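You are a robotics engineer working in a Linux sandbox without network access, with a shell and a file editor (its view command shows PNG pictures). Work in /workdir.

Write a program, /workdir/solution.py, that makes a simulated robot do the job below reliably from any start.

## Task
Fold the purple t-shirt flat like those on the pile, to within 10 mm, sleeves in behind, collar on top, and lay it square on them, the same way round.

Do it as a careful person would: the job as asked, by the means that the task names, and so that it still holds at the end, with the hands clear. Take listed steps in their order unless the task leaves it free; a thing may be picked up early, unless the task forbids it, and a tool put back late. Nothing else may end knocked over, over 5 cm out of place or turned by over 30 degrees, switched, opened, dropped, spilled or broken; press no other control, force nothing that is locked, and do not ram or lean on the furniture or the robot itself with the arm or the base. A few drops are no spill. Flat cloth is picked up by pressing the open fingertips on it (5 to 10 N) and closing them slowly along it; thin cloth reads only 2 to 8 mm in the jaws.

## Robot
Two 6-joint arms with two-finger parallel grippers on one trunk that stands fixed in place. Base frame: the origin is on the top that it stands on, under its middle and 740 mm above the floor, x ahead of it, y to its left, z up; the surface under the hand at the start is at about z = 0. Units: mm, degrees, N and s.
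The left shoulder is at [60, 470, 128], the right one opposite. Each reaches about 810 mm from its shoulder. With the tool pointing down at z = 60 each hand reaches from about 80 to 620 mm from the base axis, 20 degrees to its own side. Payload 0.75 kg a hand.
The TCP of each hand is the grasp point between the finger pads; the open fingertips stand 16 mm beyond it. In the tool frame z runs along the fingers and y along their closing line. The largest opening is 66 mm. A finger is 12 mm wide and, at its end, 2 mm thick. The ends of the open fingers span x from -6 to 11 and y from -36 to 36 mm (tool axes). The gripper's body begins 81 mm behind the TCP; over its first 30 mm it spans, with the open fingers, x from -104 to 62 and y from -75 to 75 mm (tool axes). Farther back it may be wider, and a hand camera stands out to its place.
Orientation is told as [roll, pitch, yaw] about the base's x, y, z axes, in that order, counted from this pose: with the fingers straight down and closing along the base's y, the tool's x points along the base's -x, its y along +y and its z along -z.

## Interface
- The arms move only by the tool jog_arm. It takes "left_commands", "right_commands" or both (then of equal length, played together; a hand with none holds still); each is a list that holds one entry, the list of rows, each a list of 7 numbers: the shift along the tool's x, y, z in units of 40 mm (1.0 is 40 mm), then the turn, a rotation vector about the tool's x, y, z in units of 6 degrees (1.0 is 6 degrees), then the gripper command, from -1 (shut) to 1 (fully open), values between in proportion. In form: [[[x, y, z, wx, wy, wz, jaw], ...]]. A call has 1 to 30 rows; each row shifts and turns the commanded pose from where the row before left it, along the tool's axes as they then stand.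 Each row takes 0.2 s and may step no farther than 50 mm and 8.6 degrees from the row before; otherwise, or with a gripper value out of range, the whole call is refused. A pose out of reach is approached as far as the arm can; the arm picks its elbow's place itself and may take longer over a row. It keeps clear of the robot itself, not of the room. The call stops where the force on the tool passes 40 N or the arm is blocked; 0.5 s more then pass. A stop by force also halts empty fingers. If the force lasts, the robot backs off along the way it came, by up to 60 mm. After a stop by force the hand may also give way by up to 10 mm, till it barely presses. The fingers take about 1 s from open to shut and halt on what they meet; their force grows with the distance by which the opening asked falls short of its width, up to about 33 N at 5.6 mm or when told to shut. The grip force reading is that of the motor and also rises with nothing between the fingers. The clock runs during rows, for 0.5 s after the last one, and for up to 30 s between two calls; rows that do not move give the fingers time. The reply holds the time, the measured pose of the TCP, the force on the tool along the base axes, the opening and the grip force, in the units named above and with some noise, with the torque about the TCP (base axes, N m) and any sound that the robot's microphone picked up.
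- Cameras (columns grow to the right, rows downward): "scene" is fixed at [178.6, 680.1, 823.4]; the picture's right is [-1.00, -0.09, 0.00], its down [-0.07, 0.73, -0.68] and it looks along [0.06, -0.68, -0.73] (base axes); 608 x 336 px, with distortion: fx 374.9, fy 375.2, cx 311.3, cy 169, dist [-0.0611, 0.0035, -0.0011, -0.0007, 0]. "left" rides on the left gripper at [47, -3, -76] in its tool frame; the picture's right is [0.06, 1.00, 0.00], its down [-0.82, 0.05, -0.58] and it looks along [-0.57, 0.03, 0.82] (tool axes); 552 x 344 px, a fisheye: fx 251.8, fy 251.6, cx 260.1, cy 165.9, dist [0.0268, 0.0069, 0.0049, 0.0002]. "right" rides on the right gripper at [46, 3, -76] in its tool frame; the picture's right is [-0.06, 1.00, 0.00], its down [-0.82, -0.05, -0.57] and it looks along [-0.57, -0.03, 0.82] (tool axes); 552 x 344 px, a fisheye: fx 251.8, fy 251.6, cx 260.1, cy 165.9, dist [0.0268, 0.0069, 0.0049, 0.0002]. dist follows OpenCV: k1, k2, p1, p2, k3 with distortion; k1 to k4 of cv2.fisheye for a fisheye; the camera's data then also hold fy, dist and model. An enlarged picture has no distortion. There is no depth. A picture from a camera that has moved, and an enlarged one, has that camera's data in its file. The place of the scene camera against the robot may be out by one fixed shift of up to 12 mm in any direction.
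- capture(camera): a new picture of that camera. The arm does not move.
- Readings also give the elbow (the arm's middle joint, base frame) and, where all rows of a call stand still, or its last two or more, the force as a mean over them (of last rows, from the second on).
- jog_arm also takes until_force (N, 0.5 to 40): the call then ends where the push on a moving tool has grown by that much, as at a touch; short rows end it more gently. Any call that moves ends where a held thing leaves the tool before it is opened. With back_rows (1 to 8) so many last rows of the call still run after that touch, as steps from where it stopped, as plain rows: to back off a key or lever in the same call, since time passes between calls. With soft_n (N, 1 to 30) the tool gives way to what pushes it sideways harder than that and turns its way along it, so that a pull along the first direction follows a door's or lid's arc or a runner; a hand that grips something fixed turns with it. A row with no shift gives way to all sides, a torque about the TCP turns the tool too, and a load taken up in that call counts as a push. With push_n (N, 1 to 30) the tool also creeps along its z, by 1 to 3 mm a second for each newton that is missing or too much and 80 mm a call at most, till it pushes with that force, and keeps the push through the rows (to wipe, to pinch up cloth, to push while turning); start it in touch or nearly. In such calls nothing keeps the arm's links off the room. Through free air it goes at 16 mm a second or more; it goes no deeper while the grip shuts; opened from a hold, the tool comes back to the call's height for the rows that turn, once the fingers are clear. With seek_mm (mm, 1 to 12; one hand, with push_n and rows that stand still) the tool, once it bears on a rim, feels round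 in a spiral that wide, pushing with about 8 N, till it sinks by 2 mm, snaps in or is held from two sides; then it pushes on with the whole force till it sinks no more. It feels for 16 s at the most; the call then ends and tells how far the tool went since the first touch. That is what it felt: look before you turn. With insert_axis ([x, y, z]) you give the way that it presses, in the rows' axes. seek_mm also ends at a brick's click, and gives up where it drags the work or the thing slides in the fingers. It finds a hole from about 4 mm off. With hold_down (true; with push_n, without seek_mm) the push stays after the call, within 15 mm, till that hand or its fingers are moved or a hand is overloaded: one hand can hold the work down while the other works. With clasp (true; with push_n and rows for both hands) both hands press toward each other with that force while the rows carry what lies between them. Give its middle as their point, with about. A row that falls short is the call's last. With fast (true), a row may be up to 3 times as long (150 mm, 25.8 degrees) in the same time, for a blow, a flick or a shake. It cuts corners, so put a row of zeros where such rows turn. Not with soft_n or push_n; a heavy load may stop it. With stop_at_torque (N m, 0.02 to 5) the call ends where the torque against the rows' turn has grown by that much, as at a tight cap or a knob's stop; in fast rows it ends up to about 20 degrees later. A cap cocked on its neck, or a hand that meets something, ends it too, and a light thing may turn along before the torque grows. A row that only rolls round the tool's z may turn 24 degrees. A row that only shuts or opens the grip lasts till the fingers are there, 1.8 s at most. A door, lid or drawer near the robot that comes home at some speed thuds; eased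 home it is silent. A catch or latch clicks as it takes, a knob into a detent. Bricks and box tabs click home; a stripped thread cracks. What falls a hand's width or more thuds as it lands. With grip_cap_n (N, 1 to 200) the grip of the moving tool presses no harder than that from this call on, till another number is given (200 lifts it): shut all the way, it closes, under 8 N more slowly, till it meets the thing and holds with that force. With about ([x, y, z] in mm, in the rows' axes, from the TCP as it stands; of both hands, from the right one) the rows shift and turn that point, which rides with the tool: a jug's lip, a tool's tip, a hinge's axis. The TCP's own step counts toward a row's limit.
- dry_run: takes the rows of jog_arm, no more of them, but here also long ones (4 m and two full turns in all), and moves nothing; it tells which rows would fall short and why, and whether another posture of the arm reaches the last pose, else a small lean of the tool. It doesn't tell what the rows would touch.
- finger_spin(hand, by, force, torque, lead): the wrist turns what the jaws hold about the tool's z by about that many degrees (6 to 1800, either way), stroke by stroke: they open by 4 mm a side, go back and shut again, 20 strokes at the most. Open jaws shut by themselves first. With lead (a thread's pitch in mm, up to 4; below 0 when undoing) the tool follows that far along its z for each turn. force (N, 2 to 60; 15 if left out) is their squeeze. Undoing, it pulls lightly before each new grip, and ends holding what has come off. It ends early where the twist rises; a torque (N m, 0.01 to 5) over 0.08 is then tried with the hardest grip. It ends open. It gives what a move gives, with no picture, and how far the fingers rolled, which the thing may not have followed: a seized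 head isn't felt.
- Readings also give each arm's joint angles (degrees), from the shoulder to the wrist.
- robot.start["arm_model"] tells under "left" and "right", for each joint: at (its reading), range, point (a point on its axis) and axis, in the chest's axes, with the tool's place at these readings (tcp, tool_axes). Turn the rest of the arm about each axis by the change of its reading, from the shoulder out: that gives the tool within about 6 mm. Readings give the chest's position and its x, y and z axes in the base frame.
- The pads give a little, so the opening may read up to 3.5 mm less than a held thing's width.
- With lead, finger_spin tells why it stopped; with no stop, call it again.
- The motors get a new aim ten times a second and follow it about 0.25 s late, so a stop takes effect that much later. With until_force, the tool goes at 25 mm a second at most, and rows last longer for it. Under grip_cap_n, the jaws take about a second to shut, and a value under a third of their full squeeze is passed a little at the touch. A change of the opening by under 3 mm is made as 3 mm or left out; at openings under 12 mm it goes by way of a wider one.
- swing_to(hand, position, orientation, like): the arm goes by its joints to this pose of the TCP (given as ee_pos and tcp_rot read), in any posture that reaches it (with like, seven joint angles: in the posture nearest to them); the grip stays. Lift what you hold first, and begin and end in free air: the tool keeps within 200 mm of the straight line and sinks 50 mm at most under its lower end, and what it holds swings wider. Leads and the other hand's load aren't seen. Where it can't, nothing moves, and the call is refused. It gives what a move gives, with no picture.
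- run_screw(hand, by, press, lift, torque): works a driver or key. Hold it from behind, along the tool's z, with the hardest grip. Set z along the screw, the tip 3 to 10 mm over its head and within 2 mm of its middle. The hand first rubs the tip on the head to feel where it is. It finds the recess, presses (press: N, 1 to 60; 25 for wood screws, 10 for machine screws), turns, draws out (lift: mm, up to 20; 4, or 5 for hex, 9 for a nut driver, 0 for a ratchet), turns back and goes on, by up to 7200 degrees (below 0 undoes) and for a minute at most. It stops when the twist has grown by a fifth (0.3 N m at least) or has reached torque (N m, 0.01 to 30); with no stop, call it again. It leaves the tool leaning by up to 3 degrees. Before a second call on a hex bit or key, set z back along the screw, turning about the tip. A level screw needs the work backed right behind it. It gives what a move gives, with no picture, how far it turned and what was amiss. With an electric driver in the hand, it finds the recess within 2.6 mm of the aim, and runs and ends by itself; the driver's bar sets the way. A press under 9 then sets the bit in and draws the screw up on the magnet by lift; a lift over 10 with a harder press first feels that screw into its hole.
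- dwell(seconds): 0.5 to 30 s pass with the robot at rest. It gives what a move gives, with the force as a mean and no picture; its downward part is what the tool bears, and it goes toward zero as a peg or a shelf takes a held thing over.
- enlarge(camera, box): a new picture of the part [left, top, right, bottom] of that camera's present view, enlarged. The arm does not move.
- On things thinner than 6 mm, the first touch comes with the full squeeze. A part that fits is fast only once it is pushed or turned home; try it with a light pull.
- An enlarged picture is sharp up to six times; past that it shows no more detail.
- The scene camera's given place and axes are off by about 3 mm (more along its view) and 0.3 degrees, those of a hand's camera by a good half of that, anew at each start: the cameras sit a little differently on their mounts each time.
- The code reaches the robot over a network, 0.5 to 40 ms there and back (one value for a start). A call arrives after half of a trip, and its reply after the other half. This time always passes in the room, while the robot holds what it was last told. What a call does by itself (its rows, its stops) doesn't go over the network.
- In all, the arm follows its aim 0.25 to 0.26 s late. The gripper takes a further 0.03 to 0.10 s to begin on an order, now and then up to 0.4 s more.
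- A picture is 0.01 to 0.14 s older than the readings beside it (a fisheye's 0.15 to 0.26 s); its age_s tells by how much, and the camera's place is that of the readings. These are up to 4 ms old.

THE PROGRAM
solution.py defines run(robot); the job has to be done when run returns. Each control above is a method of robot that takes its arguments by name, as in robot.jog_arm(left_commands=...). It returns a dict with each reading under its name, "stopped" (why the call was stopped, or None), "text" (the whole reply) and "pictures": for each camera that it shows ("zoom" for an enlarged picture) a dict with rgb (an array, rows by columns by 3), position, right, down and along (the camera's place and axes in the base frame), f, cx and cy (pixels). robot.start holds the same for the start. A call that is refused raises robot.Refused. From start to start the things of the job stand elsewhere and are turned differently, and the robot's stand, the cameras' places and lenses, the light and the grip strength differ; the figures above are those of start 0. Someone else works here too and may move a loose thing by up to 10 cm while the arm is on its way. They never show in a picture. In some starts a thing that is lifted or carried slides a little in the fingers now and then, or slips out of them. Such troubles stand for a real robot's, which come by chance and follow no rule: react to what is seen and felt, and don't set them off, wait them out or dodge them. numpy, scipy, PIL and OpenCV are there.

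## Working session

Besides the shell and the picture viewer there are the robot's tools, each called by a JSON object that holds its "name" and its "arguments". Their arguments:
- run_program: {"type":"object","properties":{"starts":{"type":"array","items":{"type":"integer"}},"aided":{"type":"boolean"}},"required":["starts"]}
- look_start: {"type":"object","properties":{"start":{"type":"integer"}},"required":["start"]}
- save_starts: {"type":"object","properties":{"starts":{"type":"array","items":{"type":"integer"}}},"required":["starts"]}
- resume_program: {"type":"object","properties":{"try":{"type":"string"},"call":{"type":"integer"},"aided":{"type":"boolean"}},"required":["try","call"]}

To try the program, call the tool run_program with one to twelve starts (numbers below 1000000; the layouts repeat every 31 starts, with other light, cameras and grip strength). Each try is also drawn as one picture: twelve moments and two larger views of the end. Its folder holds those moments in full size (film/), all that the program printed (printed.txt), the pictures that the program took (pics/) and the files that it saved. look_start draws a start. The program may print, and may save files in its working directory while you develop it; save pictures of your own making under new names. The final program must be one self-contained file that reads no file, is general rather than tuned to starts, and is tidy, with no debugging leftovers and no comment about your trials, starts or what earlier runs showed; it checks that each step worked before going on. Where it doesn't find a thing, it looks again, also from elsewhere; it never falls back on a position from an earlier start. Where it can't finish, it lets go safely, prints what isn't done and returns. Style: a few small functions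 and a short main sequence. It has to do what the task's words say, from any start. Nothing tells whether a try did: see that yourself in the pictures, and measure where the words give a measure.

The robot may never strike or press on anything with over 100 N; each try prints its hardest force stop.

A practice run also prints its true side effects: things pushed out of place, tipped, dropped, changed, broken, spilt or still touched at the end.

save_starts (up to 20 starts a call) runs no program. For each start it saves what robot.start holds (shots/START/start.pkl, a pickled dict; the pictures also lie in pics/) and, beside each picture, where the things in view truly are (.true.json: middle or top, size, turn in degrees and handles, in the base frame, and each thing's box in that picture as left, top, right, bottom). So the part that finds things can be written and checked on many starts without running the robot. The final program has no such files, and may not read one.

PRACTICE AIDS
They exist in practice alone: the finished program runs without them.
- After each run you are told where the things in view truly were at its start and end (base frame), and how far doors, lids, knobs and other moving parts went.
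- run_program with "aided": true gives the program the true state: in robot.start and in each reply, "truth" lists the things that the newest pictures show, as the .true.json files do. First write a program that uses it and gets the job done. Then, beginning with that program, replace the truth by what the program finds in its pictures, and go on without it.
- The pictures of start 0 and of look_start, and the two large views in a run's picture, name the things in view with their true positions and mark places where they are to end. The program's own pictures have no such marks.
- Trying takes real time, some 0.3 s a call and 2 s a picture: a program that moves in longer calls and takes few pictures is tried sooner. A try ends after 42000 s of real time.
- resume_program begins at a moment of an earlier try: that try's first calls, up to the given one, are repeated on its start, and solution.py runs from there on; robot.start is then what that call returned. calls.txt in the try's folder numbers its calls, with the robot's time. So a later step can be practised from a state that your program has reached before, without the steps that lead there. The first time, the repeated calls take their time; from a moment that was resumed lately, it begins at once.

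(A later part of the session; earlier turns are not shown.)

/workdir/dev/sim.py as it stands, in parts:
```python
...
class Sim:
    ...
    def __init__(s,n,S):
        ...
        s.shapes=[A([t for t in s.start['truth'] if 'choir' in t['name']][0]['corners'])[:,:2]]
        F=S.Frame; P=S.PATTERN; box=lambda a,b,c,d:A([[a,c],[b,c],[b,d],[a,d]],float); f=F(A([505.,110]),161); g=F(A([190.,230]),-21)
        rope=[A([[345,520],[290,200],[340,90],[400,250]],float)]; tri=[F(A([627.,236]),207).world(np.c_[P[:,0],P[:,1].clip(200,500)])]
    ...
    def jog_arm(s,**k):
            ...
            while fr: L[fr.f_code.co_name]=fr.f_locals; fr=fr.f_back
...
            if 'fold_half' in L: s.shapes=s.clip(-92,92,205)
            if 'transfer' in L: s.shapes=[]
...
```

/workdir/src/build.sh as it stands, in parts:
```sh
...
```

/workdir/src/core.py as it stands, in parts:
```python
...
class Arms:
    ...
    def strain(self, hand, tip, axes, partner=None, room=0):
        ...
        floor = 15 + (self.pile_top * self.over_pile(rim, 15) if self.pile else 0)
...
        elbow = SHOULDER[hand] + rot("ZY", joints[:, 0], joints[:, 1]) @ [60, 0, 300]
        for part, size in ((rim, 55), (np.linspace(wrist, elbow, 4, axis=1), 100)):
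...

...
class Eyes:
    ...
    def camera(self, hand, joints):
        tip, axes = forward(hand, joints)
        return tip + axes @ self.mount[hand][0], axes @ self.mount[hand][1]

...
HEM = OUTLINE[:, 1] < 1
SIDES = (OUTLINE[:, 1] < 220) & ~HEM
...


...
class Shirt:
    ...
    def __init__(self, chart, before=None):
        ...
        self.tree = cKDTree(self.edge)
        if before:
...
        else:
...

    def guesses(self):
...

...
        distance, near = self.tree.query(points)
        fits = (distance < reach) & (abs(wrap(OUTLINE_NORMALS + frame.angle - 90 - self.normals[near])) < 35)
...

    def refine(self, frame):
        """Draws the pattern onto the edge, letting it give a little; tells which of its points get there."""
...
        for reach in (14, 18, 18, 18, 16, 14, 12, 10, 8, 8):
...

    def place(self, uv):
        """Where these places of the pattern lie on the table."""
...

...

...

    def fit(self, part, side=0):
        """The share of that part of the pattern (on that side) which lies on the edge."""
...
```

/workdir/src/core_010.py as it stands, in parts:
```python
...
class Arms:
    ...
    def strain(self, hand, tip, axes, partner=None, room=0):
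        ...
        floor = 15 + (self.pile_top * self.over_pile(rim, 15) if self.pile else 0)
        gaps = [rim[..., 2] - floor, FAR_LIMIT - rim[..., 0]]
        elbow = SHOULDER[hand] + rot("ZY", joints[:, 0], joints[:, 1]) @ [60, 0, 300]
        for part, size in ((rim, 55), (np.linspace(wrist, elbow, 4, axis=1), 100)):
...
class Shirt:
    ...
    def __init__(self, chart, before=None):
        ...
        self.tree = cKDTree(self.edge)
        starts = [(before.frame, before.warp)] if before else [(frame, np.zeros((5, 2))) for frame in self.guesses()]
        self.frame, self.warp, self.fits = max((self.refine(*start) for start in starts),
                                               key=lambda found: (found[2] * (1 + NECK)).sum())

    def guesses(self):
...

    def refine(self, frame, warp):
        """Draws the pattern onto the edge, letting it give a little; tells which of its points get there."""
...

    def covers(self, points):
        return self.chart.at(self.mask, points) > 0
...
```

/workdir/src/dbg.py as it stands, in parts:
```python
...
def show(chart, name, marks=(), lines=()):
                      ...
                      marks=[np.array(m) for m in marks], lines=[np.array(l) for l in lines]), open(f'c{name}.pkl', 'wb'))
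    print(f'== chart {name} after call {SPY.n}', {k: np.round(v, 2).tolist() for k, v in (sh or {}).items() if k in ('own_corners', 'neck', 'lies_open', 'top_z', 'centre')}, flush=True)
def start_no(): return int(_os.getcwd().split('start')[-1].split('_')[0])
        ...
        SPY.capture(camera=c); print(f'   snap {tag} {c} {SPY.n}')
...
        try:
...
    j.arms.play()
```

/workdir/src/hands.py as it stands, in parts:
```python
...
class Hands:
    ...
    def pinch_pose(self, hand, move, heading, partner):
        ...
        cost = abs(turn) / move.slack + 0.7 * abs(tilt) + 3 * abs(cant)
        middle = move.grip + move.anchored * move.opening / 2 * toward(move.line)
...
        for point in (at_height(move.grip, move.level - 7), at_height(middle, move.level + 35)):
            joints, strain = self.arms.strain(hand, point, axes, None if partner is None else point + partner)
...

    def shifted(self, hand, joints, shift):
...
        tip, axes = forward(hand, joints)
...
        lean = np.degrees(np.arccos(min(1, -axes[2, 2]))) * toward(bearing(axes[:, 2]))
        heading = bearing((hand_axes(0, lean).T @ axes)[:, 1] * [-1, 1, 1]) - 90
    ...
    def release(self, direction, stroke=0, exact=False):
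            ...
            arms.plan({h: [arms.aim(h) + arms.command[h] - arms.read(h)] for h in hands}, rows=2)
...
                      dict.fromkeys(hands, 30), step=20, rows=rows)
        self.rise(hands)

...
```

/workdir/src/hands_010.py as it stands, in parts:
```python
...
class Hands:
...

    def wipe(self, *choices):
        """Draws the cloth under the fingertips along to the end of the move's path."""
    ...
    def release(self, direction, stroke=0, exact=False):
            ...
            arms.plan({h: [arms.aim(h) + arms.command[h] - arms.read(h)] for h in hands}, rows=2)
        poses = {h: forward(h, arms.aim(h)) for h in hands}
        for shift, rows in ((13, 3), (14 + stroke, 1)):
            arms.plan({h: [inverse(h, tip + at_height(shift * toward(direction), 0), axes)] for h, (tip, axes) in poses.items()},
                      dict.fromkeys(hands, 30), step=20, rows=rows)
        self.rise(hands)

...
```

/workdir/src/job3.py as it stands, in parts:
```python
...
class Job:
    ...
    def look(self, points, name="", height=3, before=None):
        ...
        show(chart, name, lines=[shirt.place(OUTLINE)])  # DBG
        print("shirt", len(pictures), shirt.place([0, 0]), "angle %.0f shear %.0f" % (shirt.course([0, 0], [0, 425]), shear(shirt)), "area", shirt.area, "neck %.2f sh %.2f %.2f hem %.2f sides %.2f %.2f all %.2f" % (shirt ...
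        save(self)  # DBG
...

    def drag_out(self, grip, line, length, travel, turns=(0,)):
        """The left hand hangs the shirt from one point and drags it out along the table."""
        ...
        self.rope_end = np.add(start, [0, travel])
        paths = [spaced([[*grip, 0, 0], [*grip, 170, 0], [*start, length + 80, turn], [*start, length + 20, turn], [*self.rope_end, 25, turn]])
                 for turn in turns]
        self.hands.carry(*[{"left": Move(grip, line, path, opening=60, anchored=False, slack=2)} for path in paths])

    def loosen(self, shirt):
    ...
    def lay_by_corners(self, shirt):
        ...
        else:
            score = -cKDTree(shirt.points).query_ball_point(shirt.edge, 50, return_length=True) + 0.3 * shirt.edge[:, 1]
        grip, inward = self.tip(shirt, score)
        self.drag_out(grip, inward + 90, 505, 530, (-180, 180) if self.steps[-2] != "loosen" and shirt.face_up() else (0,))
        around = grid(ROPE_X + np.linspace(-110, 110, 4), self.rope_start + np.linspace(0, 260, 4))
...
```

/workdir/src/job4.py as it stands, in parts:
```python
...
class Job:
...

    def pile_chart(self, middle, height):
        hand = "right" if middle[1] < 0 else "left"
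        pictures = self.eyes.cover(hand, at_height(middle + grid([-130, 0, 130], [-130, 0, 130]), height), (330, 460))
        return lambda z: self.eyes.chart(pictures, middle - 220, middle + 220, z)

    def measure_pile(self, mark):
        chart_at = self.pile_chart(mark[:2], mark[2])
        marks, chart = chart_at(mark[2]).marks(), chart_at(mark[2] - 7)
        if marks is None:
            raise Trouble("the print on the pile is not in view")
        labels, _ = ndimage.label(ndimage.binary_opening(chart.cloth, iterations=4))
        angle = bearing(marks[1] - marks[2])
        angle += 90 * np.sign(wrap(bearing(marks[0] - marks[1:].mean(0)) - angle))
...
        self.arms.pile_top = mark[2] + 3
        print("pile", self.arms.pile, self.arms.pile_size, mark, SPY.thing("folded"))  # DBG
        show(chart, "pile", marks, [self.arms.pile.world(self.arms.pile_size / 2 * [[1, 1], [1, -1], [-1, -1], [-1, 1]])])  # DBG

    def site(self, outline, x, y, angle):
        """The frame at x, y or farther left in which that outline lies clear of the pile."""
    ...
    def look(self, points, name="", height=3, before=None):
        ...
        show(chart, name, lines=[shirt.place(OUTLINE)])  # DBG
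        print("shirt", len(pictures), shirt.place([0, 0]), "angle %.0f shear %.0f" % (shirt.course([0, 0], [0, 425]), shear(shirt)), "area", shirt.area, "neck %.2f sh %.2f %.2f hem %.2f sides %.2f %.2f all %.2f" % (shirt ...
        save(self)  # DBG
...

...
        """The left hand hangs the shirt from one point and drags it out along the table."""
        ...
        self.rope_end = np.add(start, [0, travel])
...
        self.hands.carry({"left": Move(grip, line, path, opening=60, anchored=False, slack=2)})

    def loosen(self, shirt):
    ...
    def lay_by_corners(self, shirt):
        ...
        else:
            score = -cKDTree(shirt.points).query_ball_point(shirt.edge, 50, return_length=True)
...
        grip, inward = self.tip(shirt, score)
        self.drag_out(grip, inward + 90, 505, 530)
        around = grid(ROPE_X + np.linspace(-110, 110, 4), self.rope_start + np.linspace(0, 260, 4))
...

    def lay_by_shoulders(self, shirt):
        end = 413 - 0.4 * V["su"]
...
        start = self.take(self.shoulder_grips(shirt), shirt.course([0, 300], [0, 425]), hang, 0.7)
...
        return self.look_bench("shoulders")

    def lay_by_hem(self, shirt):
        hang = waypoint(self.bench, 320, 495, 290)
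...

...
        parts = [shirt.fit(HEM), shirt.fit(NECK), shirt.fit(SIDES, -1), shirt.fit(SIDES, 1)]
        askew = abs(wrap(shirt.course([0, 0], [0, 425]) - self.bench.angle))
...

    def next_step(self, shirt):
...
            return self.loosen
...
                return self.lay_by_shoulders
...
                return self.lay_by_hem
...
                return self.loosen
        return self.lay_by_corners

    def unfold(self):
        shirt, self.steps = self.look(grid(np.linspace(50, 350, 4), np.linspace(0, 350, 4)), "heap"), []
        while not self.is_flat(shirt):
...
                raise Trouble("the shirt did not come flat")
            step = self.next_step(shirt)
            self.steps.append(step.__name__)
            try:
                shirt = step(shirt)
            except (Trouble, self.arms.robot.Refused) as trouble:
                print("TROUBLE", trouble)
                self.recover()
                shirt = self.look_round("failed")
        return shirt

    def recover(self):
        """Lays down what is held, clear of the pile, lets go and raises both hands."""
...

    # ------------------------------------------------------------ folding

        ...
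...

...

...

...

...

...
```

View /tmp/a.png

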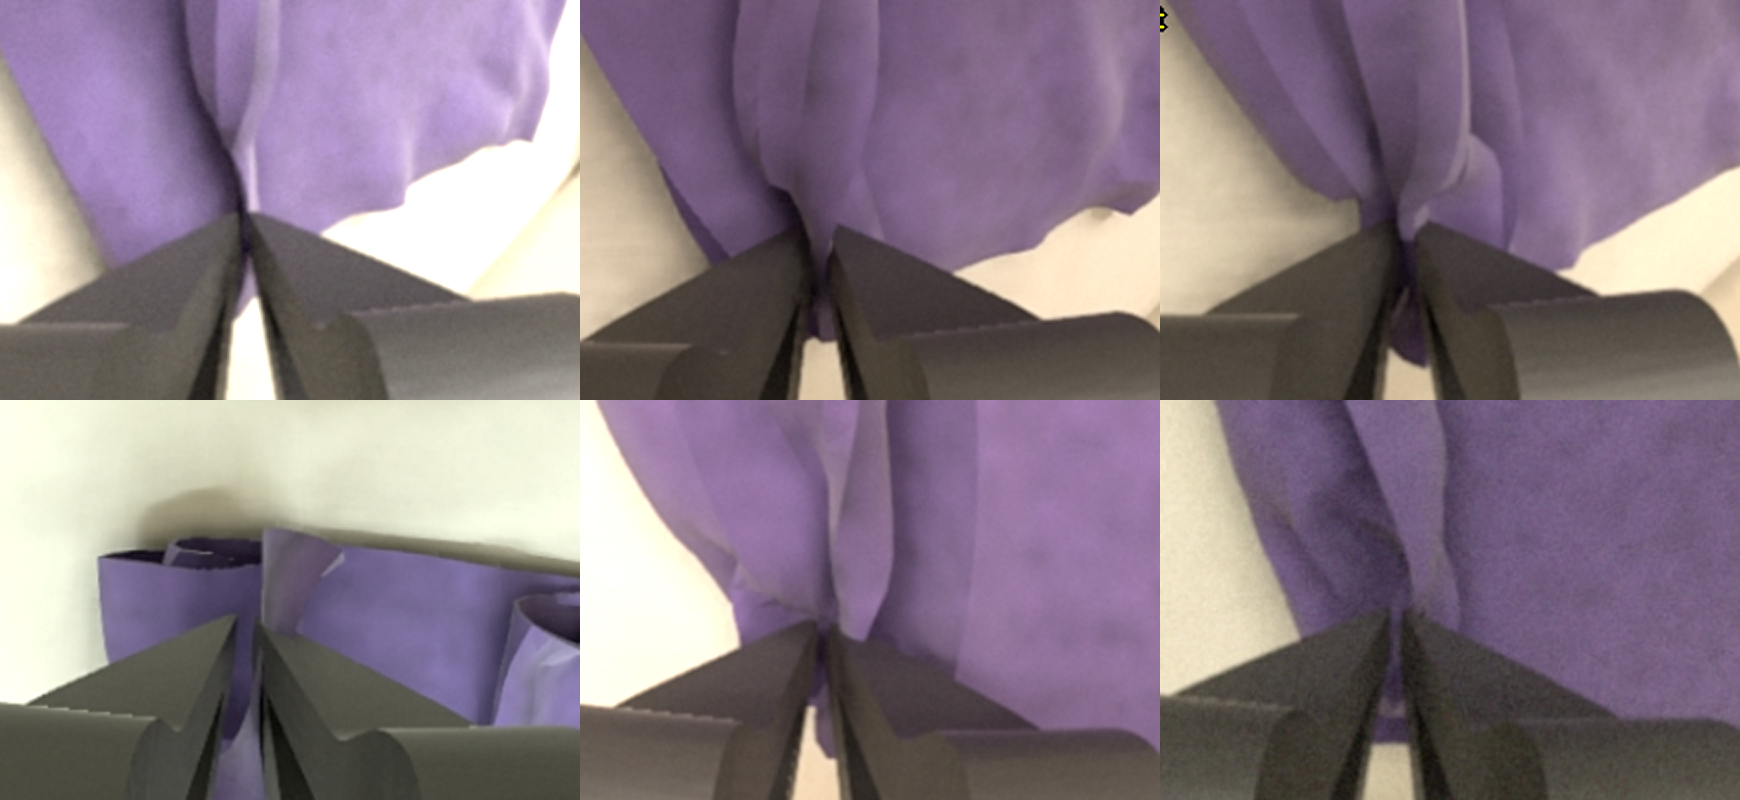

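```bash
cd /workdir/src; cp core.py core_010.py; cp hands.py hands_010.py; python - <<'E'
s=open('core.py').read()
s=s.replace('''        gaps = [rim[..., 2] - floor, FAR_LIMIT - rim[..., 0]]
''','''        gaps = [rim[..., 2] - floor, FAR_LIMIT - rim[..., 0], norm(rim[..., :2] - SHOULDER[hand][:2]) - 105]
''')
s=s.replace('''        starts = [(before.frame, before.warp)] if before else [(frame, np.zeros((5, 2))) for frame in self.guesses()]
        self.frame, self.warp, self.fits = max((self.refine(*start) for start in starts),
                                               key=lambda found: (found[2] * (1 + NECK)).sum())
''','''        if before:
            self.frame, self.warp, self.fits = before.frame, before.warp, self.match(before.frame, before.warp, 12)[0]
        else:
            self.frame, self.warp, self.fits = max(map(self.refine, self.guesses()), key=lambda fit: fit[2] @ (1 + NECK))
''')
a=s.index('    def refine(self, frame, warp):'); b=s.index('    def place(self, uv):')
s=s[:a]+'''    def match(self, frame, warp, reach):
        """Which points of the pattern lie within reach of the edge, the edge's normals there and how far off it is."""
        points = frame.world(OUTLINE) + shape_terms(OUTLINE) @ warp
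        distance, near = self.tree.query(points)
        fits = (distance < reach) & (abs(wrap(OUTLINE_NORMALS + frame.angle - 90 - self.normals[near])) < 35)
        normals = toward(self.normals[near][fits])
        return fits, normals, ((self.edge[near] - points)[fits] * normals).sum(1)

    def refine(self, frame):
        """Draws the pattern onto the edge, letting it give a little; tells which of its points get there."""
        warp, stiffness = np.zeros((5, 2)), np.diag(np.repeat([0.02, 0.4, 0.4, 1.2, 1.2], 2))
        for reach in (14, 18, 18, 18, 16, 14, 12, 10, 8, 8):
            fits, normals, errors = self.match(frame, warp, reach)
            slope = (shape_terms(OUTLINE[fits])[:, :, None] * normals[:, None]).reshape(-1, 10)
            warp = np.linalg.solve(slope.T @ slope + stiffness, slope.T @ (errors + slope @ warp.ravel())).reshape(5, 2)
        return frame, warp, fits

'''+s[b:]
a=s.index('    def covers(self, points):'); b=s.index('    def fit(self, part, side=0):')
s=s[:a]+'''    def covered(self, us, vs):
        """Those of these places of the pattern on which cloth lies."""
        places = grid(us, vs)
        places = places[self.chart.at(self.mask, self.place(places)) > 0]
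        if len(places) == 0:
            raise Trouble("the shirt is not where it lay")
        return places

'''+s[b:]
s=s.replace('''SIDES = (OUTLINE[:, 1] < 220) & ~HEM
''','''SIDES = (OUTLINE[:, 1] < 220) & ~HEM
SLEEVES = abs(OUTLINE[:, 0]) > 175
''')
open('core.py','w').write(s)

s=open('hands.py').read()
s=s.replace('''        middle = move.grip + move.anchored * move.opening / 2 * toward(move.line)
        for point''','''        middle = move.grip + move.anchored * move.opening / 2 * toward(move.line)
        cost += 1000 * (move.level < self.arms.pile_top / 2 and self.arms.over_pile(middle, move.opening / 2 + 10))
        for point''')
a=s.index('    def wipe(self'); b=s.index('    def shifted(self')
s=s[:a]+s[b:]
s=s.replace('''        tip, axes = forward(hand, joints)
        lean =''','''        """Joint angles with the fingertips shifted, leaning otherwise only where the arm needs it."""
        tip, axes = forward(hand, joints)
        same, strain = self.arms.strain(hand, tip + shift, axes[None])
        if strain[0] == 0:
            return same[0]
        lean =''')
s=s.replace('''        poses = {h: forward(h, arms.aim(h)) for h in hands}
        for shift, rows in ((13, 3), (14 + stroke, 1)):
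            arms.plan({h: [inverse(h, tip + at_height(shift * toward(direction), 0), axes)] for h, (tip, axes) in poses.items()},
                      dict.fromkeys(hands, 30), step=20, rows=rows)
''','''        for shift, rows in ((13, 3), (1 + stroke, 1)):
            arms.plan({h: [self.shifted(h, arms.aim(h), at_height(shift * toward(direction), 0))] for h in hands},
                      dict.fromkeys(hands, 30), step=20, rows=rows)
''')
open('hands.py','w').write(s)

s=open('dbg.py').read()
s=s.replace("('own_corners', 'neck', 'lies_open', 'top_z')","('own_corners', 'neck', 'lies_open', 'top_z', 'centre')")
s+='''def side_views(j, middle, level, tag):
    hand = 'right' if middle[1] < 0 else 'left'; rng = np.random.default_rng(1); place, turn = j.eyes.mount[hand]; n = 6000
    target = np.append(middle, level); az = rng.uniform(0, 360, n)
    cam = target + at_height(toward(az) * rng.uniform(230, 300, n)[:, None], rng.uniform(60, 130, n)); sight = target - cam
    axes = rot("ZYZ", bearing(sight), np.degrees(np.arccos(sight[:, 2] / norm(sight))), rng.uniform(-180, 180, n)) @ rot("X", np.full(n, -24.0)) @ turn.T
    tips = cam - axes @ place; q, cost = j.arms.strain(hand, tips, axes, room=30)
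    ok = (cost == 0) & (tips[:, 2] > level + 45) & (q[:, 2] > 38) & (q[:, 2] < 150) & ((axes @ turn)[:, 2, 1] < -0.7)
    if not ok.any(): return
    q, az = q[ok], az[ok]; first = np.argmin(abs(q[:, 3]) + abs(q[:, 5])); second = np.argmax(np.minimum(abs(wrap(az - az[first])), 80) - 0.1 * abs(q[:, 3]))
    for k in (first, second):
        up = j.hands.shifted(hand, q[k], [0, 0, 130])
        try:
            j.arms.plan(j.arms.others_away({hand: [up]}), {hand: OPEN}); j.arms.plan({hand: [q[k]]}); j.arms.plan(rows=2); j.arms.play()
            snap(tag, hand); j.arms.plan({hand: [up]})
        except Exception as e: print('side view', e)
    j.arms.play()
'''
open('dbg.py','w').write(s)

s=open('job3.py').read()
a=s.index('    def pile_chart(self'); b=s.index('    def site(self')
s=s[:a]+'''    def pile_chart(self, middle, height):
        hand = "right" if middle[1] < 0 else "left"
        pictures = self.eyes.cover(hand, at_height(middle + grid([-130, 0, 130], [-130, 0, 130]), height), (330, 460))
        return lambda z: self.eyes.chart(pictures, middle - 220, middle + 220, z)

    def measure_pile(self, mark):
        chart_at = self.pile_chart(mark[:2], mark[2])
        marks, chart = chart_at(mark[2]).marks(), chart_at(mark[2] - 7)
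        if marks is None:
            raise Trouble("the print on the pile is not in view")
        labels, _ = ndimage.label(ndimage.binary_opening(chart.cloth, iterations=4))
        angle = bearing(marks[1] - marks[2])
        angle += 90 * np.sign(wrap(bearing(marks[0] - marks[1:].mean(0)) - angle))
        frame, size = rectangle(chart.xy[labels == chart.at(labels, marks[:1])[0]], angle)
        self.arms.pile, self.arms.pile_size = Frame(frame.world([0, 5]), angle), size + [8, 12]
        self.arms.pile_top = mark[2] + 3
        print("pile", self.arms.pile, self.arms.pile_size, mark, SPY.thing("folded"))  # DBG
        show(chart, "pile", marks, [self.arms.pile.world(self.arms.pile_size / 2 * [[1, 1], [1, -1], [-1, -1], [-1, 1]])])  # DBG

'''+s[b:]
s=s.replace('''shirt.fit(SIDES, -1), shirt.fit(SIDES, 1), shirt.fits.mean()), shirt.face_up())  # DBG''','''shirt.fit(SIDES, -1), shirt.fit(SIDES, 1), shirt.fits.mean()), "sleeves %.2f %.2f" % (shirt.fit(SLEEVES, -1), shirt.fit(SLEEVES, 1)), shirt.face_up())  # DBG''')
s=s.replace('''    def drag_out(self, grip, line, length, travel, turns=(0,)):''','''    def drag_out(self, grip, line, length, travel):''')
s=s.replace('''        paths = [spaced([[*grip, 0, 0], [*grip, 170, 0], [*start, length + 80, turn], [*start, length + 20, turn], [*self.rope_end, 25, turn]])
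                 for turn in turns]
        self.hands.carry(*[{"left": Move(grip, line, path, opening=60, anchored=False, slack=2)} for path in paths])
''','''        path = spaced([[*grip, 0, 0], [*grip, 170, 0], [*start, length + 80, 0], [*start, length + 20, 0], [*self.rope_end, 25, 0]])
        self.hands.carry({"left": Move(grip, line, path, opening=60, anchored=False, slack=2)})
''')
s=s.replace('''return_length=True) + 0.3 * shirt.edge[:, 1]
''','''return_length=True)
            score = score + (-0.6 if shirt.face_up() else 0.3) * shirt.edge[:, 1]
''')
s=s.replace('''505, 530, (-180, 180) if self.steps[-2] != "loosen" and shirt.face_up() else (0,))''','''505, 530)''')
a=s.index('    def lay_by_shoulders(self'); b=s.index('    def lay_by_hem(self')
s=s[:a]+'''    def lay_by_shoulders(self, shirt):
        end = 413 - 0.4 * V["su"]
        hang = waypoint(Frame(self.bench.world([0, -42]), self.bench.angle + 5), 0, end + 85, 2 * V["su"])
        start = self.take(self.shoulder_grips(shirt), shirt.course([0, 300], [0, 425]), hang, 0.7)
        way = ((-30, end + 12), (45, end - 30), (130, end - 83), (200, end - 150), (end - 55, 95), (end - 13, 40), (end, 12))
        self.lay(start, hang, 2 * V["su"] + 40, self.bench, way, 15, V["slean"])
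        return self.look_bench("shoulders")

'''+s[b:]
a=s.index('    def is_flat(self'); b=s.index('    def recover(self')
s=s[:a]+'''    def is_flat(self, shirt, sleeves=0.55):
        parts = [shirt.fit(HEM), shirt.fit(NECK), shirt.fit(SIDES, -1), shirt.fit(SIDES, 1)]
        askew = abs(wrap(shirt.course([0, 0], [0, 425]) - self.bench.angle))
        again = self.steps[-3:].count("lay_by_shoulders")
        return (min(parts) > 0.7 and min(shirt.fit(SLEEVES, s) for s in (-1, 1)) >= sleeves and not shirt.face_up()
                and askew < 12 and abs(shear(shirt)) < 2 + 2 * again and norm(shirt.place([0, 0]) - self.bench.origin) < 45)

    def next_step(self, shirt):
        if not self.steps:
            return self.loosen
        if self.steps[-1] != "loosen":
            if self.shoulder_grips(shirt) and self.steps[-3:] != ["lay_by_shoulders"] * 3:
                return self.lay_by_shoulders
            if self.hem_grips(shirt) and not {"lay_by_hem", "lay_by_shoulders"} & set(self.steps[-2:]):
                return self.lay_by_hem
            if shirt.area < 45000 or self.steps[-3:] == ["lay_by_corners"] * 3:
                return self.loosen
        return self.lay_by_corners

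    def unfold(self):
        shirt, self.steps = self.look(grid(np.linspace(50, 350, 4), np.linspace(0, 350, 4)), "heap"), []
        while not self.is_flat(shirt):
            if len(self.steps) >= V["steps"] and self.is_flat(shirt, 0):  # DBG
                break  # DBG
            if len(self.steps) >= V["steps"] + 2:
                raise Trouble("the shirt did not come flat")
            step = self.next_step(shirt)
            self.steps.append(step.__name__)
            try:
                shirt = step(shirt)
            except (Trouble, self.arms.robot.Refused) as trouble:
                print("TROUBLE", trouble)
                self.recover()
                shirt = self.look_round("failed")
        return shirt

'''+s[b:]
a=s.index('    # ------------------------------------------------------------ folding')
s=s[:a]+'''    # ------------------------------------------------------------ folding

    def arc(self, grip, target, line, top=0.85, end=9, lean=0, turn=0, beyond=0, **how):
        """The move that turns the cloth at `grip` over to `target`, going `beyond` it on the way."""
        part, way = np.linspace(0, 1, 7)[1:], toward(bearing(target - grip))
        span, end = norm(target - grip) + beyond, end + 0.26 * lean
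        xy = grip + way * span * (0.5 * part + 0.25 - 0.25 * np.cos(np.pi * part))[:, None]
        path = np.column_stack([xy, top * span / 2 * np.sin(np.pi * part) + (end + 16 * (beyond > 0)) * part, turn * part])
        if beyond:
            path = np.vstack([path, [*(target + 8 * way), end + 10, turn], [*target, end, turn]])
        return Move(grip, line, path, lean=-lean * way, **how)

    def flip(self, moves, stroke):
        move = next(iter(self.hands.carry(moves).values()))
        self.hands.release(bearing(move.path[-1, :2] - move.grip), stroke, exact=True)

    def seen_again(self, shirt, name):
        shirt = self.look_bench(name, shirt)
        print("profile", [[round(side * shirt.covered(side * np.arange(270), [v])[-1, 0]) for v in (20, 80, 150, 215, 280, 340, 385)] for side in (-1, 1)])  # DBG
        return shirt

    def fold_sleeve(self, shirt, side):
        slant = V["slant"][side > 0]
        out = toward(-slant) * [side, 1]
        edge = shirt.edge[shirt.tree.query(shirt.place([side * 222, 283]))[1]]
        line = shirt.course([0, 290], [0, 290] + 100 * out)
        inside = [side * 222, 283] - V["cuff"] * out
        target = shirt.place([side * 2 * 96 - inside[0], inside[1] + V["along"]])
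        self.flip({"left": self.arc(edge - V["cuff"] * toward(line), target, line, 0.8, 12, V["lean"], 2 * side * slant, opening=V["cuff"] + 14)}, 5)
        return self.seen_again(shirt, "sleeve")

    def fold_corner(self, shirt, side):
        places = shirt.covered(side * np.arange(60, 190, 2), np.arange(-30, 90, 2))
        corner = places[np.argmax(places @ [side, -0.8])]
        fold, beyond = V["corner"][side > 0]
        if side * corner[0] < 108:
            return shirt
        grip, target = shirt.place(corner + [-24 * side, 22]), shirt.place([side * (2 * fold - 133), 24])
        self.flip({"left": self.arc(grip, target, shirt.course([0, 20], [side * 100, 20]), 1, 9, V["lean"], 0, beyond, opening=38)}, 3)
        return self.seen_again(shirt, "corner")

    def fold_half(self, shirt):
        left, right = shirt.covered(np.arange(-130, 131), [35])[[-1, 0], 0]
        half, moves = max(40, (left - right) / 2 - 20), {}
        for hand in HANDS:
            u = (left + right) / 2 + SIDE[hand] * half
            end = shirt.covered([u], np.arange(-30, 100))[0, 1]
            moves[hand] = self.arc(shirt.place([u, end + 30]), shirt.place([SIDE[hand] * (half + 4), V["hem"] - end - 30]), shirt.course([0, 100], [0, 0]),
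                                   V["top"], 22, V["lean"], opening=44, slack=0.5, level=2)
        self.flip(moves, 8)
        return self.look(shirt.place(grid([-130, 0, 130], [170, 320, 470])), "half", 8, shirt)

    def transfer(self, shirt):
        frame, size = rectangle(shirt.points, shirt.course([0, 215], [0, 425]))
        print("package", frame, size)  # DBG
        self.measure_pile(np.append(self.arms.pile.origin, self.arms.pile_top - 3))
        pile, top, inset, how = self.arms.pile, self.arms.pile_top, V["inset"], V["transfer"]
        local, width, sense = frame.local(shirt.points), {"two": 140, "one": 0, "loop": 130}[how], 1 if how == "loop" else -1
        end = np.mean([(sense * local[abs(local[:, 0] - u * width / 2) < 8, 1]).max() for u in (-1, 1)]) - inset
        length = size[1] / 2 + end
        way = [(-25, length + 35), (-18, length + 8), (30, length - 22), (95, length - 68), (length - 45, 72), (length - 15, 34), (length, 16)]
        paths = abreast([waypoint(frame, sense * end, 0, width), waypoint(frame, sense * 35, length - 45, width), waypoint(frame, 0, length + top + 35, width)]
                        + [waypoint(pile, sense * (along - size[1] / 2), top + z, width + 6 * (width > 0)) for along, z in way])
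        direction = pile.angle + 90 - 90 * sense
        self.hands.carry({h: Move(frame.world([SIDE[h] * width / 2, sense * end]), frame.angle + 90 - 90 * sense, paths[h], opening=inset + 18, slack=0.5, level=5,
                                  lean=-V["tlean"] * toward(direction)) for h in (HANDS if width else ["right"])})
        snap("laid", "scene")  # DBG
        self.hands.release(direction, 12, exact=True)
        self.show_end("end")

    def show_end(self, name):
        pile, top = self.arms.pile, self.arms.pile_top
        show(self.pile_chart(pile.origin, top)(top + 10), name, lines=[pile.world(self.arms.pile_size / 2 * [[1, 1], [1, -1], [-1, -1], [-1, 1]])])  # DBG
        save(self)  # DBG
        side_views(self, pile.origin, top + 10, "side")  # DBG


def shear(shirt):
    return wrap(shirt.course([0, 0], [0, 425]) - shirt.course([-100, 220], [100, 220]) - 90)


STARTS = [0, 1, 2, 20, 7, 8, 9, 12, 15, 16, 19, 27]
V = {}


def job(robot):
    k = STARTS.index(start_no()) if start_no() in STARTS else 0
    how = ["two", "one", "loop", "two", "two", "one"][k % 6]
    deep, back = (64, 0), (86, 75)
    V.update(steps=5, su=[150, 170][k % 2], slean=[0, 20][k // 6], lean=[28, 45][(k // 2) % 2], slant=[(32, 0), (0, 32)][(k // 3) % 2], cuff=26, along=-5,
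             corner=[(deep, deep), (deep, deep), (back, back), (back, back), ((74, 0), (74, 0)), (back, back)][k % 6], hem=424, top=[0.8, 0.95][k // 6],
             transfer=how, inset=36 if how == "loop" else 30, tlean=[30, 0][(k // 4) % 2])
    print(V)
    j = Job(robot)
    j.find_pile()
    j.choose_bench()
    shirt = j.unfold()
    for step, *what in ((j.fold_sleeve, -1), (j.fold_corner, -1), (j.fold_sleeve, 1), (j.fold_corner, 1), (j.fold_half,), (j.transfer,)):
        for attempt in range(2):
            try:
                shirt = step(shirt, *what)
                break
            except (Trouble, robot.Refused) as trouble:
                print("TROUBLE", trouble)
                j.recover()
                shirt = j.look_bench("failed", shirt)
    j.arms.plan(j.arms.others_away({}))
    j.arms.play()
'''
open('job4.py','w').write(s)
E
./build.sh hands.py job4.py; cd ../dev; python - <<'E'
s=open('sim.py').read()
a=s.index("            if 'fold_side' in L:"); b=s.index("            if 'fold_half' in L")
s=s[:a]+"""            if 'fold_corner' in L: s.shapes=s.clip(-92,300) if L['fold_corner']['side']<0 else s.clip(-92,92)
"""+s[b:]
s=s.replace("f=F(A([505.,100]),161)","f=F(A([505.,110]),161)")
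open('sim.py','w').write(s)
E
sed -i "s/'shoulders|hem|sleeve|flat'/'shoulders|hem|flat'/" folds.py
(python sim.py 0 > /tmp/s0.txt 2>&1 & python sim.py 2 > /tmp/s2.txt 2>&1; wait); for s in 0 2; do cat /tmp/s$s.txt; grep -v '^#\|snap\|^lag\|== chart' /tmp/m_start$s/log.txt | cut -c1-270; done
```

```text
{'left': array([ 0. ,  0. ,  0. ,  1.1, -1.8, -3.7]), 'right': array([ 0. ,  0. ,  0. , -3.9,  2.5,  3.3])}
Sat Jan  2 00:37:04 2027
{'steps': 5, 'su': 150, 'slean': 0, 'lean': 28, 'slant': (32, 0), 'cuff': 26, 'along': -5, 'corner': ((64, 0), (64, 0)), 'hem': 424, 'top': 0.8, 'transfer': 'two', 'inset': 30, 'tlean': 30}
CAL [10, 10] 0.37 [ 160.8 -188.2   62.3   98.5 -162.5   62.9  115.9 -237.7   63.3] {'left': array([-0. , -0.1,  0. ,  1.1, -1.8, -3.7]), 'right': array([ 0.2, -0. , -0. , -4. ,  2.5,  3.5])}
pile Frame(origin=array([ 183.3, -182.8]), angle=np.float64(13.081608726659553)) [201.2 242.5] [ 125.1 -196.1   62.9] {'name': 'folded purple t-shirt', 'centre': [180.0, -184.0, 52.0], 'size': [189.0, 229.0, 21.0], 'yaw': -77.0, 'tilt': 0, 'foot_top_z': [42.0, 62.0], 'b
bench Frame(origin=array([505.,  95.]), angle=160) Frame(origin=array([445., 165.]), angle=180) 12.586104025812972
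shirt 1 [158.9 260.8] angle -155 shear -4 area 23672.0 neck 0.00 sh 0.00 0.00 hem 0.58 sides 0.68 0.00 all 0.20 sleeves 0.00 0.00 False
touch 19 {'left': (array([139., 250.]), -90, array([345., 523.,  25.,   0.]), array([ 10.,  -1., 130.,   0.,  51.,  11.]))}
shirt 3 [ -7.6 314.9] angle -16 shear -2 area 24316.0 neck 0.77 sh 1.00 0.42 hem 0.00 sides 0.00 0.00 all 0.22 sleeves 0.41 0.00 False
touch 27 {'left': (array([339., 117.]), 184, array([345., 543.,  25.,   0.]), array([ 14.,  -0., 129.,   0.,  51., 100.]))}
touch 30 {'right': (array([337., 116.]), 182, array([200., -75., 340.,   1.]), array([ 69.,  14.,  46.,   3., 112., -23.]))}
stretch 456.7537932919782 454.98667176343275
stretch 486.7537932919782 481.7301969120867
stretch 516.7537932919781 508.85908933128655
stretch 520 512.2407185598435
shirt 3 [626.8 234.7] angle -153 shear -0 area 82708.0 neck 1.00 sh 1.00 1.00 hem 0.00 sides 0.08 0.08 all 0.56 sleeves 1.00 1.00 False
touch 49 {'left': (array([243., 210.]), -153, array([583., 226., 438., -42.]), array([-21.,  16.,  43., -12.,  64.,  83.])), 'right': (array([381., -58.]), -153, array([506., -64., 438., -42.]), array([ 39.,  18.,  43.,  12.,  57., -37.]))}
stretch 331.6599073936468 331.59896182311064
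stretch 340 339.9617416884664
shirt 2 [504.7 110. ] angle 161 shear 0 area 145896.0 neck 1.00 sh 1.00 1.00 hem 1.00 sides 1.00 1.00 all 1.00 sleeves 1.00 1.00 False
touch 12 {'left': (array([158.,  17.]), -77, array([231., 212.,  19., -64.]), array([-40.,  -1., 137., -37.,  41.,  39.]))}
shirt 2 [504.7 110. ] angle 161 shear 0 area 145960.0 neck 1.00 sh 1.00 1.00 hem 1.00 sides 1.00 1.00 all 1.00 sleeves 1.00 1.00 False
profile [[157, 157, 158, 157, 221, 220, 144], [157, 157, 158, 157, 221, 222, 151]]
touch 27 {'left': (array([438.,  -9.]), -109, array([484., 123.,  16.,   0.]), array([-33.,  31.,  87., -22.,  44.,  -1.]))}
shirt 3 [504.7 110. ] angle 161 shear 0 area 111780.0 neck 1.00 sh 0.17 1.00 hem 0.79 sides 0.00 1.00 all 0.62 sleeves 0.00 1.00 False
profile [[94, 94, 92, 93, 93, 92, 89], [156, 157, 156, 157, 221, 220, 145]]
touch 4 {'left': (array([300., 388.]), 71, array([240., 197.,  19.,   0.]), array([-67.,  18., 109.,  17.,  74., -56.]))}
shirt 2 [504.7 110. ] angle 161 shear 0 area 112024.0 neck 1.00 sh 0.08 1.00 hem 0.79 sides 0.00 1.00 all 0.61 sleeves 0.00 1.00 False
profile [[94, 92, 92, 92, 93, 92, 89], [158, 157, 158, 157, 221, 222, 147]]
touch 36 {'left': (array([524., 245.]), 71, array([480., 113.,  16.,   0.]), array([-51.,  54.,  46.,  27.,  89., -34.]))}
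shirt 2 [504.7 110. ] angle 161 shear 0 area 78328.0 neck 1.00 sh 0.08 0.08 hem 0.55 sides 0.00 0.00 all 0.22 sleeves 0.00 0.00 False
profile [[92, 94, 92, 92, 93, 92, 89], [93, 91, 93, 91, 92, 93, 90]]
touch 106 {'left': (array([500., 188.]), -19, array([157., 311.,  29.,   0.]), array([ -46.,  -21.,  150.,  -14.,   52., -108.])), 'right': (array([454.,  50.]), -19, array([105., 166.,  29.,   0.]), array([88., 46., 57., -9., 53., 21.]))}
shirt 1 [504.7 110. ] angle 161 shear 0 area 39412.0 neck 1.00 sh 0.08 0.08 hem 0.00 sides 0.00 0.00 all 0.12 sleeves 0.00 0.00 False
package Frame(origin=array([204.3, 213.7]), angle=np.float64(161.06053670666995)) [185.1 225.9]
TROUBLE the print on the pile is not in view
shirt 2 [504.7 110. ] angle 161 shear 0 area 40064.0 neck 1.00 sh 0.08 0.08 hem 0.00 sides 0.00 0.00 all 0.12 sleeves 0.00 0.00 False
package Frame(origin=array([204.2, 214.1]), angle=np.float64(161.06053670666995)) [186.8 227.8]
pile Frame(origin=array([ 185.5, -181.8]), angle=np.float64(12.94010976509442)) [201.4 243.6] [ 183.3 -182.8   62.9] {'name': 'folded purple t-shirt', 'centre': [180.0, -184.0, 52.0], 'size': [189.0, 229.0, 21.0], 'yaw': -77.0, 'tilt': 0, 'foot_top_z': [42.0, 62.0], 'bo
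touch 105 {'left': (array([306., 253.]), 341, array([  88., -129.,   82.,   32.]), array([ -77.,   34.,   75.,  -40.,   50., -160.])), 'right': (array([260., 121.]), 341, array([ 121., -272.,   82.,   32.]), array([ 43., -30., 149.,  33.,  60., -76.]))}
END Sat Jan  2 00:37:18 2027
{'left': array([ 0. ,  0. ,  0. , -1.9, -1.6,  2.5]), 'right': array([ 0. ,  0. ,  0. , -3.3,  0.8,  1.8])}
Sat Jan  2 00:37:04 2027
{'steps': 5, 'su': 150, 'slean': 0, 'lean': 45, 'slant': (32, 0), 'cuff': 26, 'along': -5, 'corner': ((86, 75), (86, 75)), 'hem': 424, 'top': 0.8, 'transfer': 'loop', 'inset': 36, 'tlean': 30}
CAL [10, 10] 0.3 [ 265.1 -121.2   61.9  209.4  -83.4   62.2  210.8 -160.7   62.2] {'left': array([ 0. , -0.1,  0.1, -1.9, -1.6,  2.6]), 'right': array([ 0. ,  0.1, -0. , -3.3,  0.8,  1.8])}
pile Frame(origin=array([ 290.6, -120.8]), angle=np.float64(1.0294063131747322)) [198.4 246.5] [ 228.4 -121.8   62.1] {'name': 'folded purple t-shirt', 'centre': [284.0, -121.0, 52.0], 'size': [189.0, 229.0, 21.0], 'yaw': -89.0, 'tilt': 0, 'foot_top_z': [42.0, 62.0], 'b
bench Frame(origin=array([505., 145.]), angle=160) Frame(origin=array([445., 250.]), angle=180) 50.57298971684109
shirt 1 [70.7 72.9] angle 82 shear 4 area 23572.0 neck 0.00 sh 0.00 0.00 hem 0.47 sides 0.00 0.86 all 0.20 sleeves 0.00 0.00 False
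touch 16 {'left': (array([112., 166.]), -41, array([345., 561.,  25.,   0.]), array([ 18.,   1., 128.,   0.,  52., 148.]))}
shirt 3 [ -5.9 335. ] angle -18 shear -4 area 24212.0 neck 0.77 sh 1.00 0.42 hem 0.00 sides 0.00 0.00 all 0.22 sleeves 0.41 0.00 False
touch 24 {'left': (array([339., 117.]), 184, array([345., 581.,  25.,   0.]), array([ 21.,   2., 126.,   0.,  52., 107.]))}
touch 40 {'right': (array([338., 119.]), 179, array([200.,  10., 340.,   1.]), array([ 74.,  16.,  47.,  -1.,  92., -16.]))}
stretch 491.91118722424295 496.0415922001821
stretch 520 533.5663469164477
shirt 3 [621.9 246.2] angle -152 shear 1 area 74640.0 neck 1.00 sh 0.00 1.00 hem 0.00 sides 0.08 0.08 all 0.46 sleeves 0.71 1.00 False
touch 21 {'left': (array([243., 291.]), 39, array([345., 581.,  25.,   0.]), array([ 21.,   2., 126.,   0.,  52.,  72.]))}
touch 48 {'right': (array([464.,   3.]), 213, array([200.,  10., 340., -12.]), array([ 74.,  16.,  47.,  -1.,  92., -38.]))}
shirt 3 [504.9 110.3] angle 161 shear 0 area 145284.0 neck 1.00 sh 1.00 1.00 hem 1.00 sides 0.86 1.00 all 0.98 sleeves 1.00 1.00 False
touch 1012 {'left': (array([157.,  17.]), -77, array([231., 212.,  24., -64.]), array([-28.,   4., 140., -61.,  51.,  70.]))}
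TROUBLE the cloth is out of reach
shirt 2 [504.9 110.3] angle 161 shear 0 area 145096.0 neck 1.00 sh 1.00 1.00 hem 1.00 sides 0.95 1.00 all 0.99 sleeves 1.00 1.00 False
touch 1012 {'left': (array([160.,  18.]), -77, array([231., 212.,  24., -64.]), array([-28.,   4., 140., -61.,  51.,  70.]))}
TROUBLE the cloth is out of reach
shirt 2 [504.9 110.3] angle 161 shear 0 area 144932.0 neck 1.00 sh 1.00 1.00 hem 1.00 sides 0.95 1.00 all 0.99 sleeves 1.00 1.00 False
touch 1050 {'left': (array([439.,  -8.]), -109, array([469.,  81.,  21.,   0.]), array([-31.,  35.,  86., -48.,  47.,  18.]))}
TROUBLE the cloth is out of reach
shirt 2 [504.9 110.3] angle 161 shear 0 area 145188.0 neck 1.00 sh 1.00 1.00 hem 1.00 sides 0.95 1.00 all 0.99 sleeves 1.00 1.00 False
touch 1043 {'left': (array([439.,  -6.]), -109, array([469.,  81.,  21.,   0.]), array([-41.,  36.,  76.,  -9.,  52., 162.]))}
TROUBLE the cloth is out of reach
shirt 2 [504.9 110.3] angle 161 shear 0 area 145148.0 neck 1.00 sh 1.00 1.00 hem 1.00 sides 0.89 1.00 all 0.97 sleeves 1.00 1.00 False
touch 5 {'left': (array([302., 386.]), 71, array([241., 197.,  24.,   0.]), array([-73.,  28., 100.,  25.,  88., -63.]))}
shirt 2 [504.9 110.3] angle 161 shear 0 area 145252.0 neck 1.00 sh 1.00 1.00 hem 1.00 sides 0.95 1.00 all 0.99 sleeves 1.00 1.00 False
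profile [[158, 155, 158, 157, 222, 221, 146], [157, 157, 159, 157, 221, 220, 145]]
touch 37 {'left': (array([526., 244.]), 71, array([495., 155.,  21.,   0.]), array([-52.,  56.,  49.,  43.,  94., -37.]))}
shirt 2 [504.9 110.3] angle 161 shear 0 area 78112.0 neck 0.97 sh 0.08 0.08 hem 0.57 sides 0.00 0.00 all 0.22 sleeves 0.00 0.00 False
profile [[93, 92, 92, 91, 93, 92, 89], [93, 92, 93, 92, 92, 93, 88]]
touch 233 {'left': (array([500., 188.]), -19, array([157., 311.,  34.,   0.]), array([ -45.,  -22.,  150.,  -14.,   53., -108.])), 'right': (array([454.,  51.]), -19, array([106., 166.,  34.,   0.]), array([88., 46., 57., -9., 53., 21.]))}
shirt 2 [504.9 110.3] angle 161 shear 0 area 39496.0 neck 1.00 sh 0.08 0.08 hem 0.00 sides 0.00 0.00 all 0.12 sleeves 0.00 0.00 False
package Frame(origin=array([205.3, 213.3]), angle=np.float64(160.94150081682338)) [185.4 226.2]
pile Frame(origin=array([ 289.9, -120.4]), angle=np.float64(0.999016692642698)) [200.6 244. ] [ 290.6 -120.8   62.1] {'name': 'folded purple t-shirt', 'centre': [284.0, -121.0, 52.0], 'size': [189.0, 229.0, 21.0], 'yaw': -89.0, 'tilt': 0, 'foot_top_z': [42.0, 62.0], 'bo
touch 120 {'left': (array([159., 298.]), 161, array([360., -51.,  81.,  20.]), array([ -51.,   48.,   45.,  -28.,   80., -138.])), 'right': (array([117., 175.]), 161, array([ 362., -187.,   81.,   20.]), array([ 24.,  20.,  99.,  40.,  76., -82.]))}
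END Sat Jan  2 00:37:19 2027
```

```bash
cd /workdir/src; python - <<'E'
s=open('job4.py').read()
s=s.replace('''        chart_at = self.pile_chart(mark[:2], mark[2])
        marks, chart = chart_at(mark[2]).marks(), chart_at(mark[2] - 7)
        if marks is None:
            raise Trouble("the print on the pile is not in view")
''','''        for _ in range(4):
            chart_at = self.pile_chart(mark[:2], mark[2])
            marks, chart = chart_at(mark[2]).marks(), chart_at(mark[2] - 7)
            if marks is not None:
                break
        else:
            raise Trouble("the print on the pile is not in view")
''')
s=s.replace("STARTS = [0, 1, 2, 20, 7, 8, 9, 12, 15, 16, 19, 27]","STARTS = [0, 1, 9, 12, 20, 27, 6, 14, 24, 26, 28, 30]")
open('job4.py','w').write(s)
E
./build.sh hands.py job4.py; cd ../dev; for p in "1 9" "12 20" "27 6" "14 24" "26 28" "30 30"; do set -- $p; (python sim.py $1 >/dev/null 2>&1 & [ $1 != $2 ] && python sim.py $2 >/dev/null 2>&1; wait); done; for s in 1 9 12 20 27 6 14 24 26 28 30; do echo "$s $(grep -o '^bench Frame(origin=array([^)]*)' /tmp/m_start$s/log.txt | cut -c25-) $(grep -o '^touch [0-9]*\|TROUBLE.*\|Error.*\|sim: unre' /tmp/m_start$s/log.txt | sed 's/touch //' | tr '\n' ' ')"; done
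```

```text
1 ([505.,  95.]) 19 29 27 45 12 27 4 36 103 48 
9 ([505.,  95.]) 17 27 30 49 12 31 5 37 111 183 
12 ([505.,  95.]) 19 29 29 45 8 31 8 37 117 108 
20 ([505.,  95.]) 16 26 31 49 8 25 8 36 100 91 
27 ([505.,  95.]) 22 28 26 45 8 28 7 36 102 48 
6 ([505.,  95.]) 20 29 28 49 12 29 5 37 110 215 
14 ([505.,  95.]) 19 29 27 45 12 29 5 37 124 47 
24 ([505.,  95.]) 20 28 27 49 12 33 4 40 100 267 
26 ([505.,  95.]) 20 29 28 45 8 28 7 35 100 86 
28 ([505.,  95.]) 20 29 27 49 8 29 8 36 115 303 
30 ([505.,  95.]) 20 29 27 45 8 38 8 38 111 48 
```

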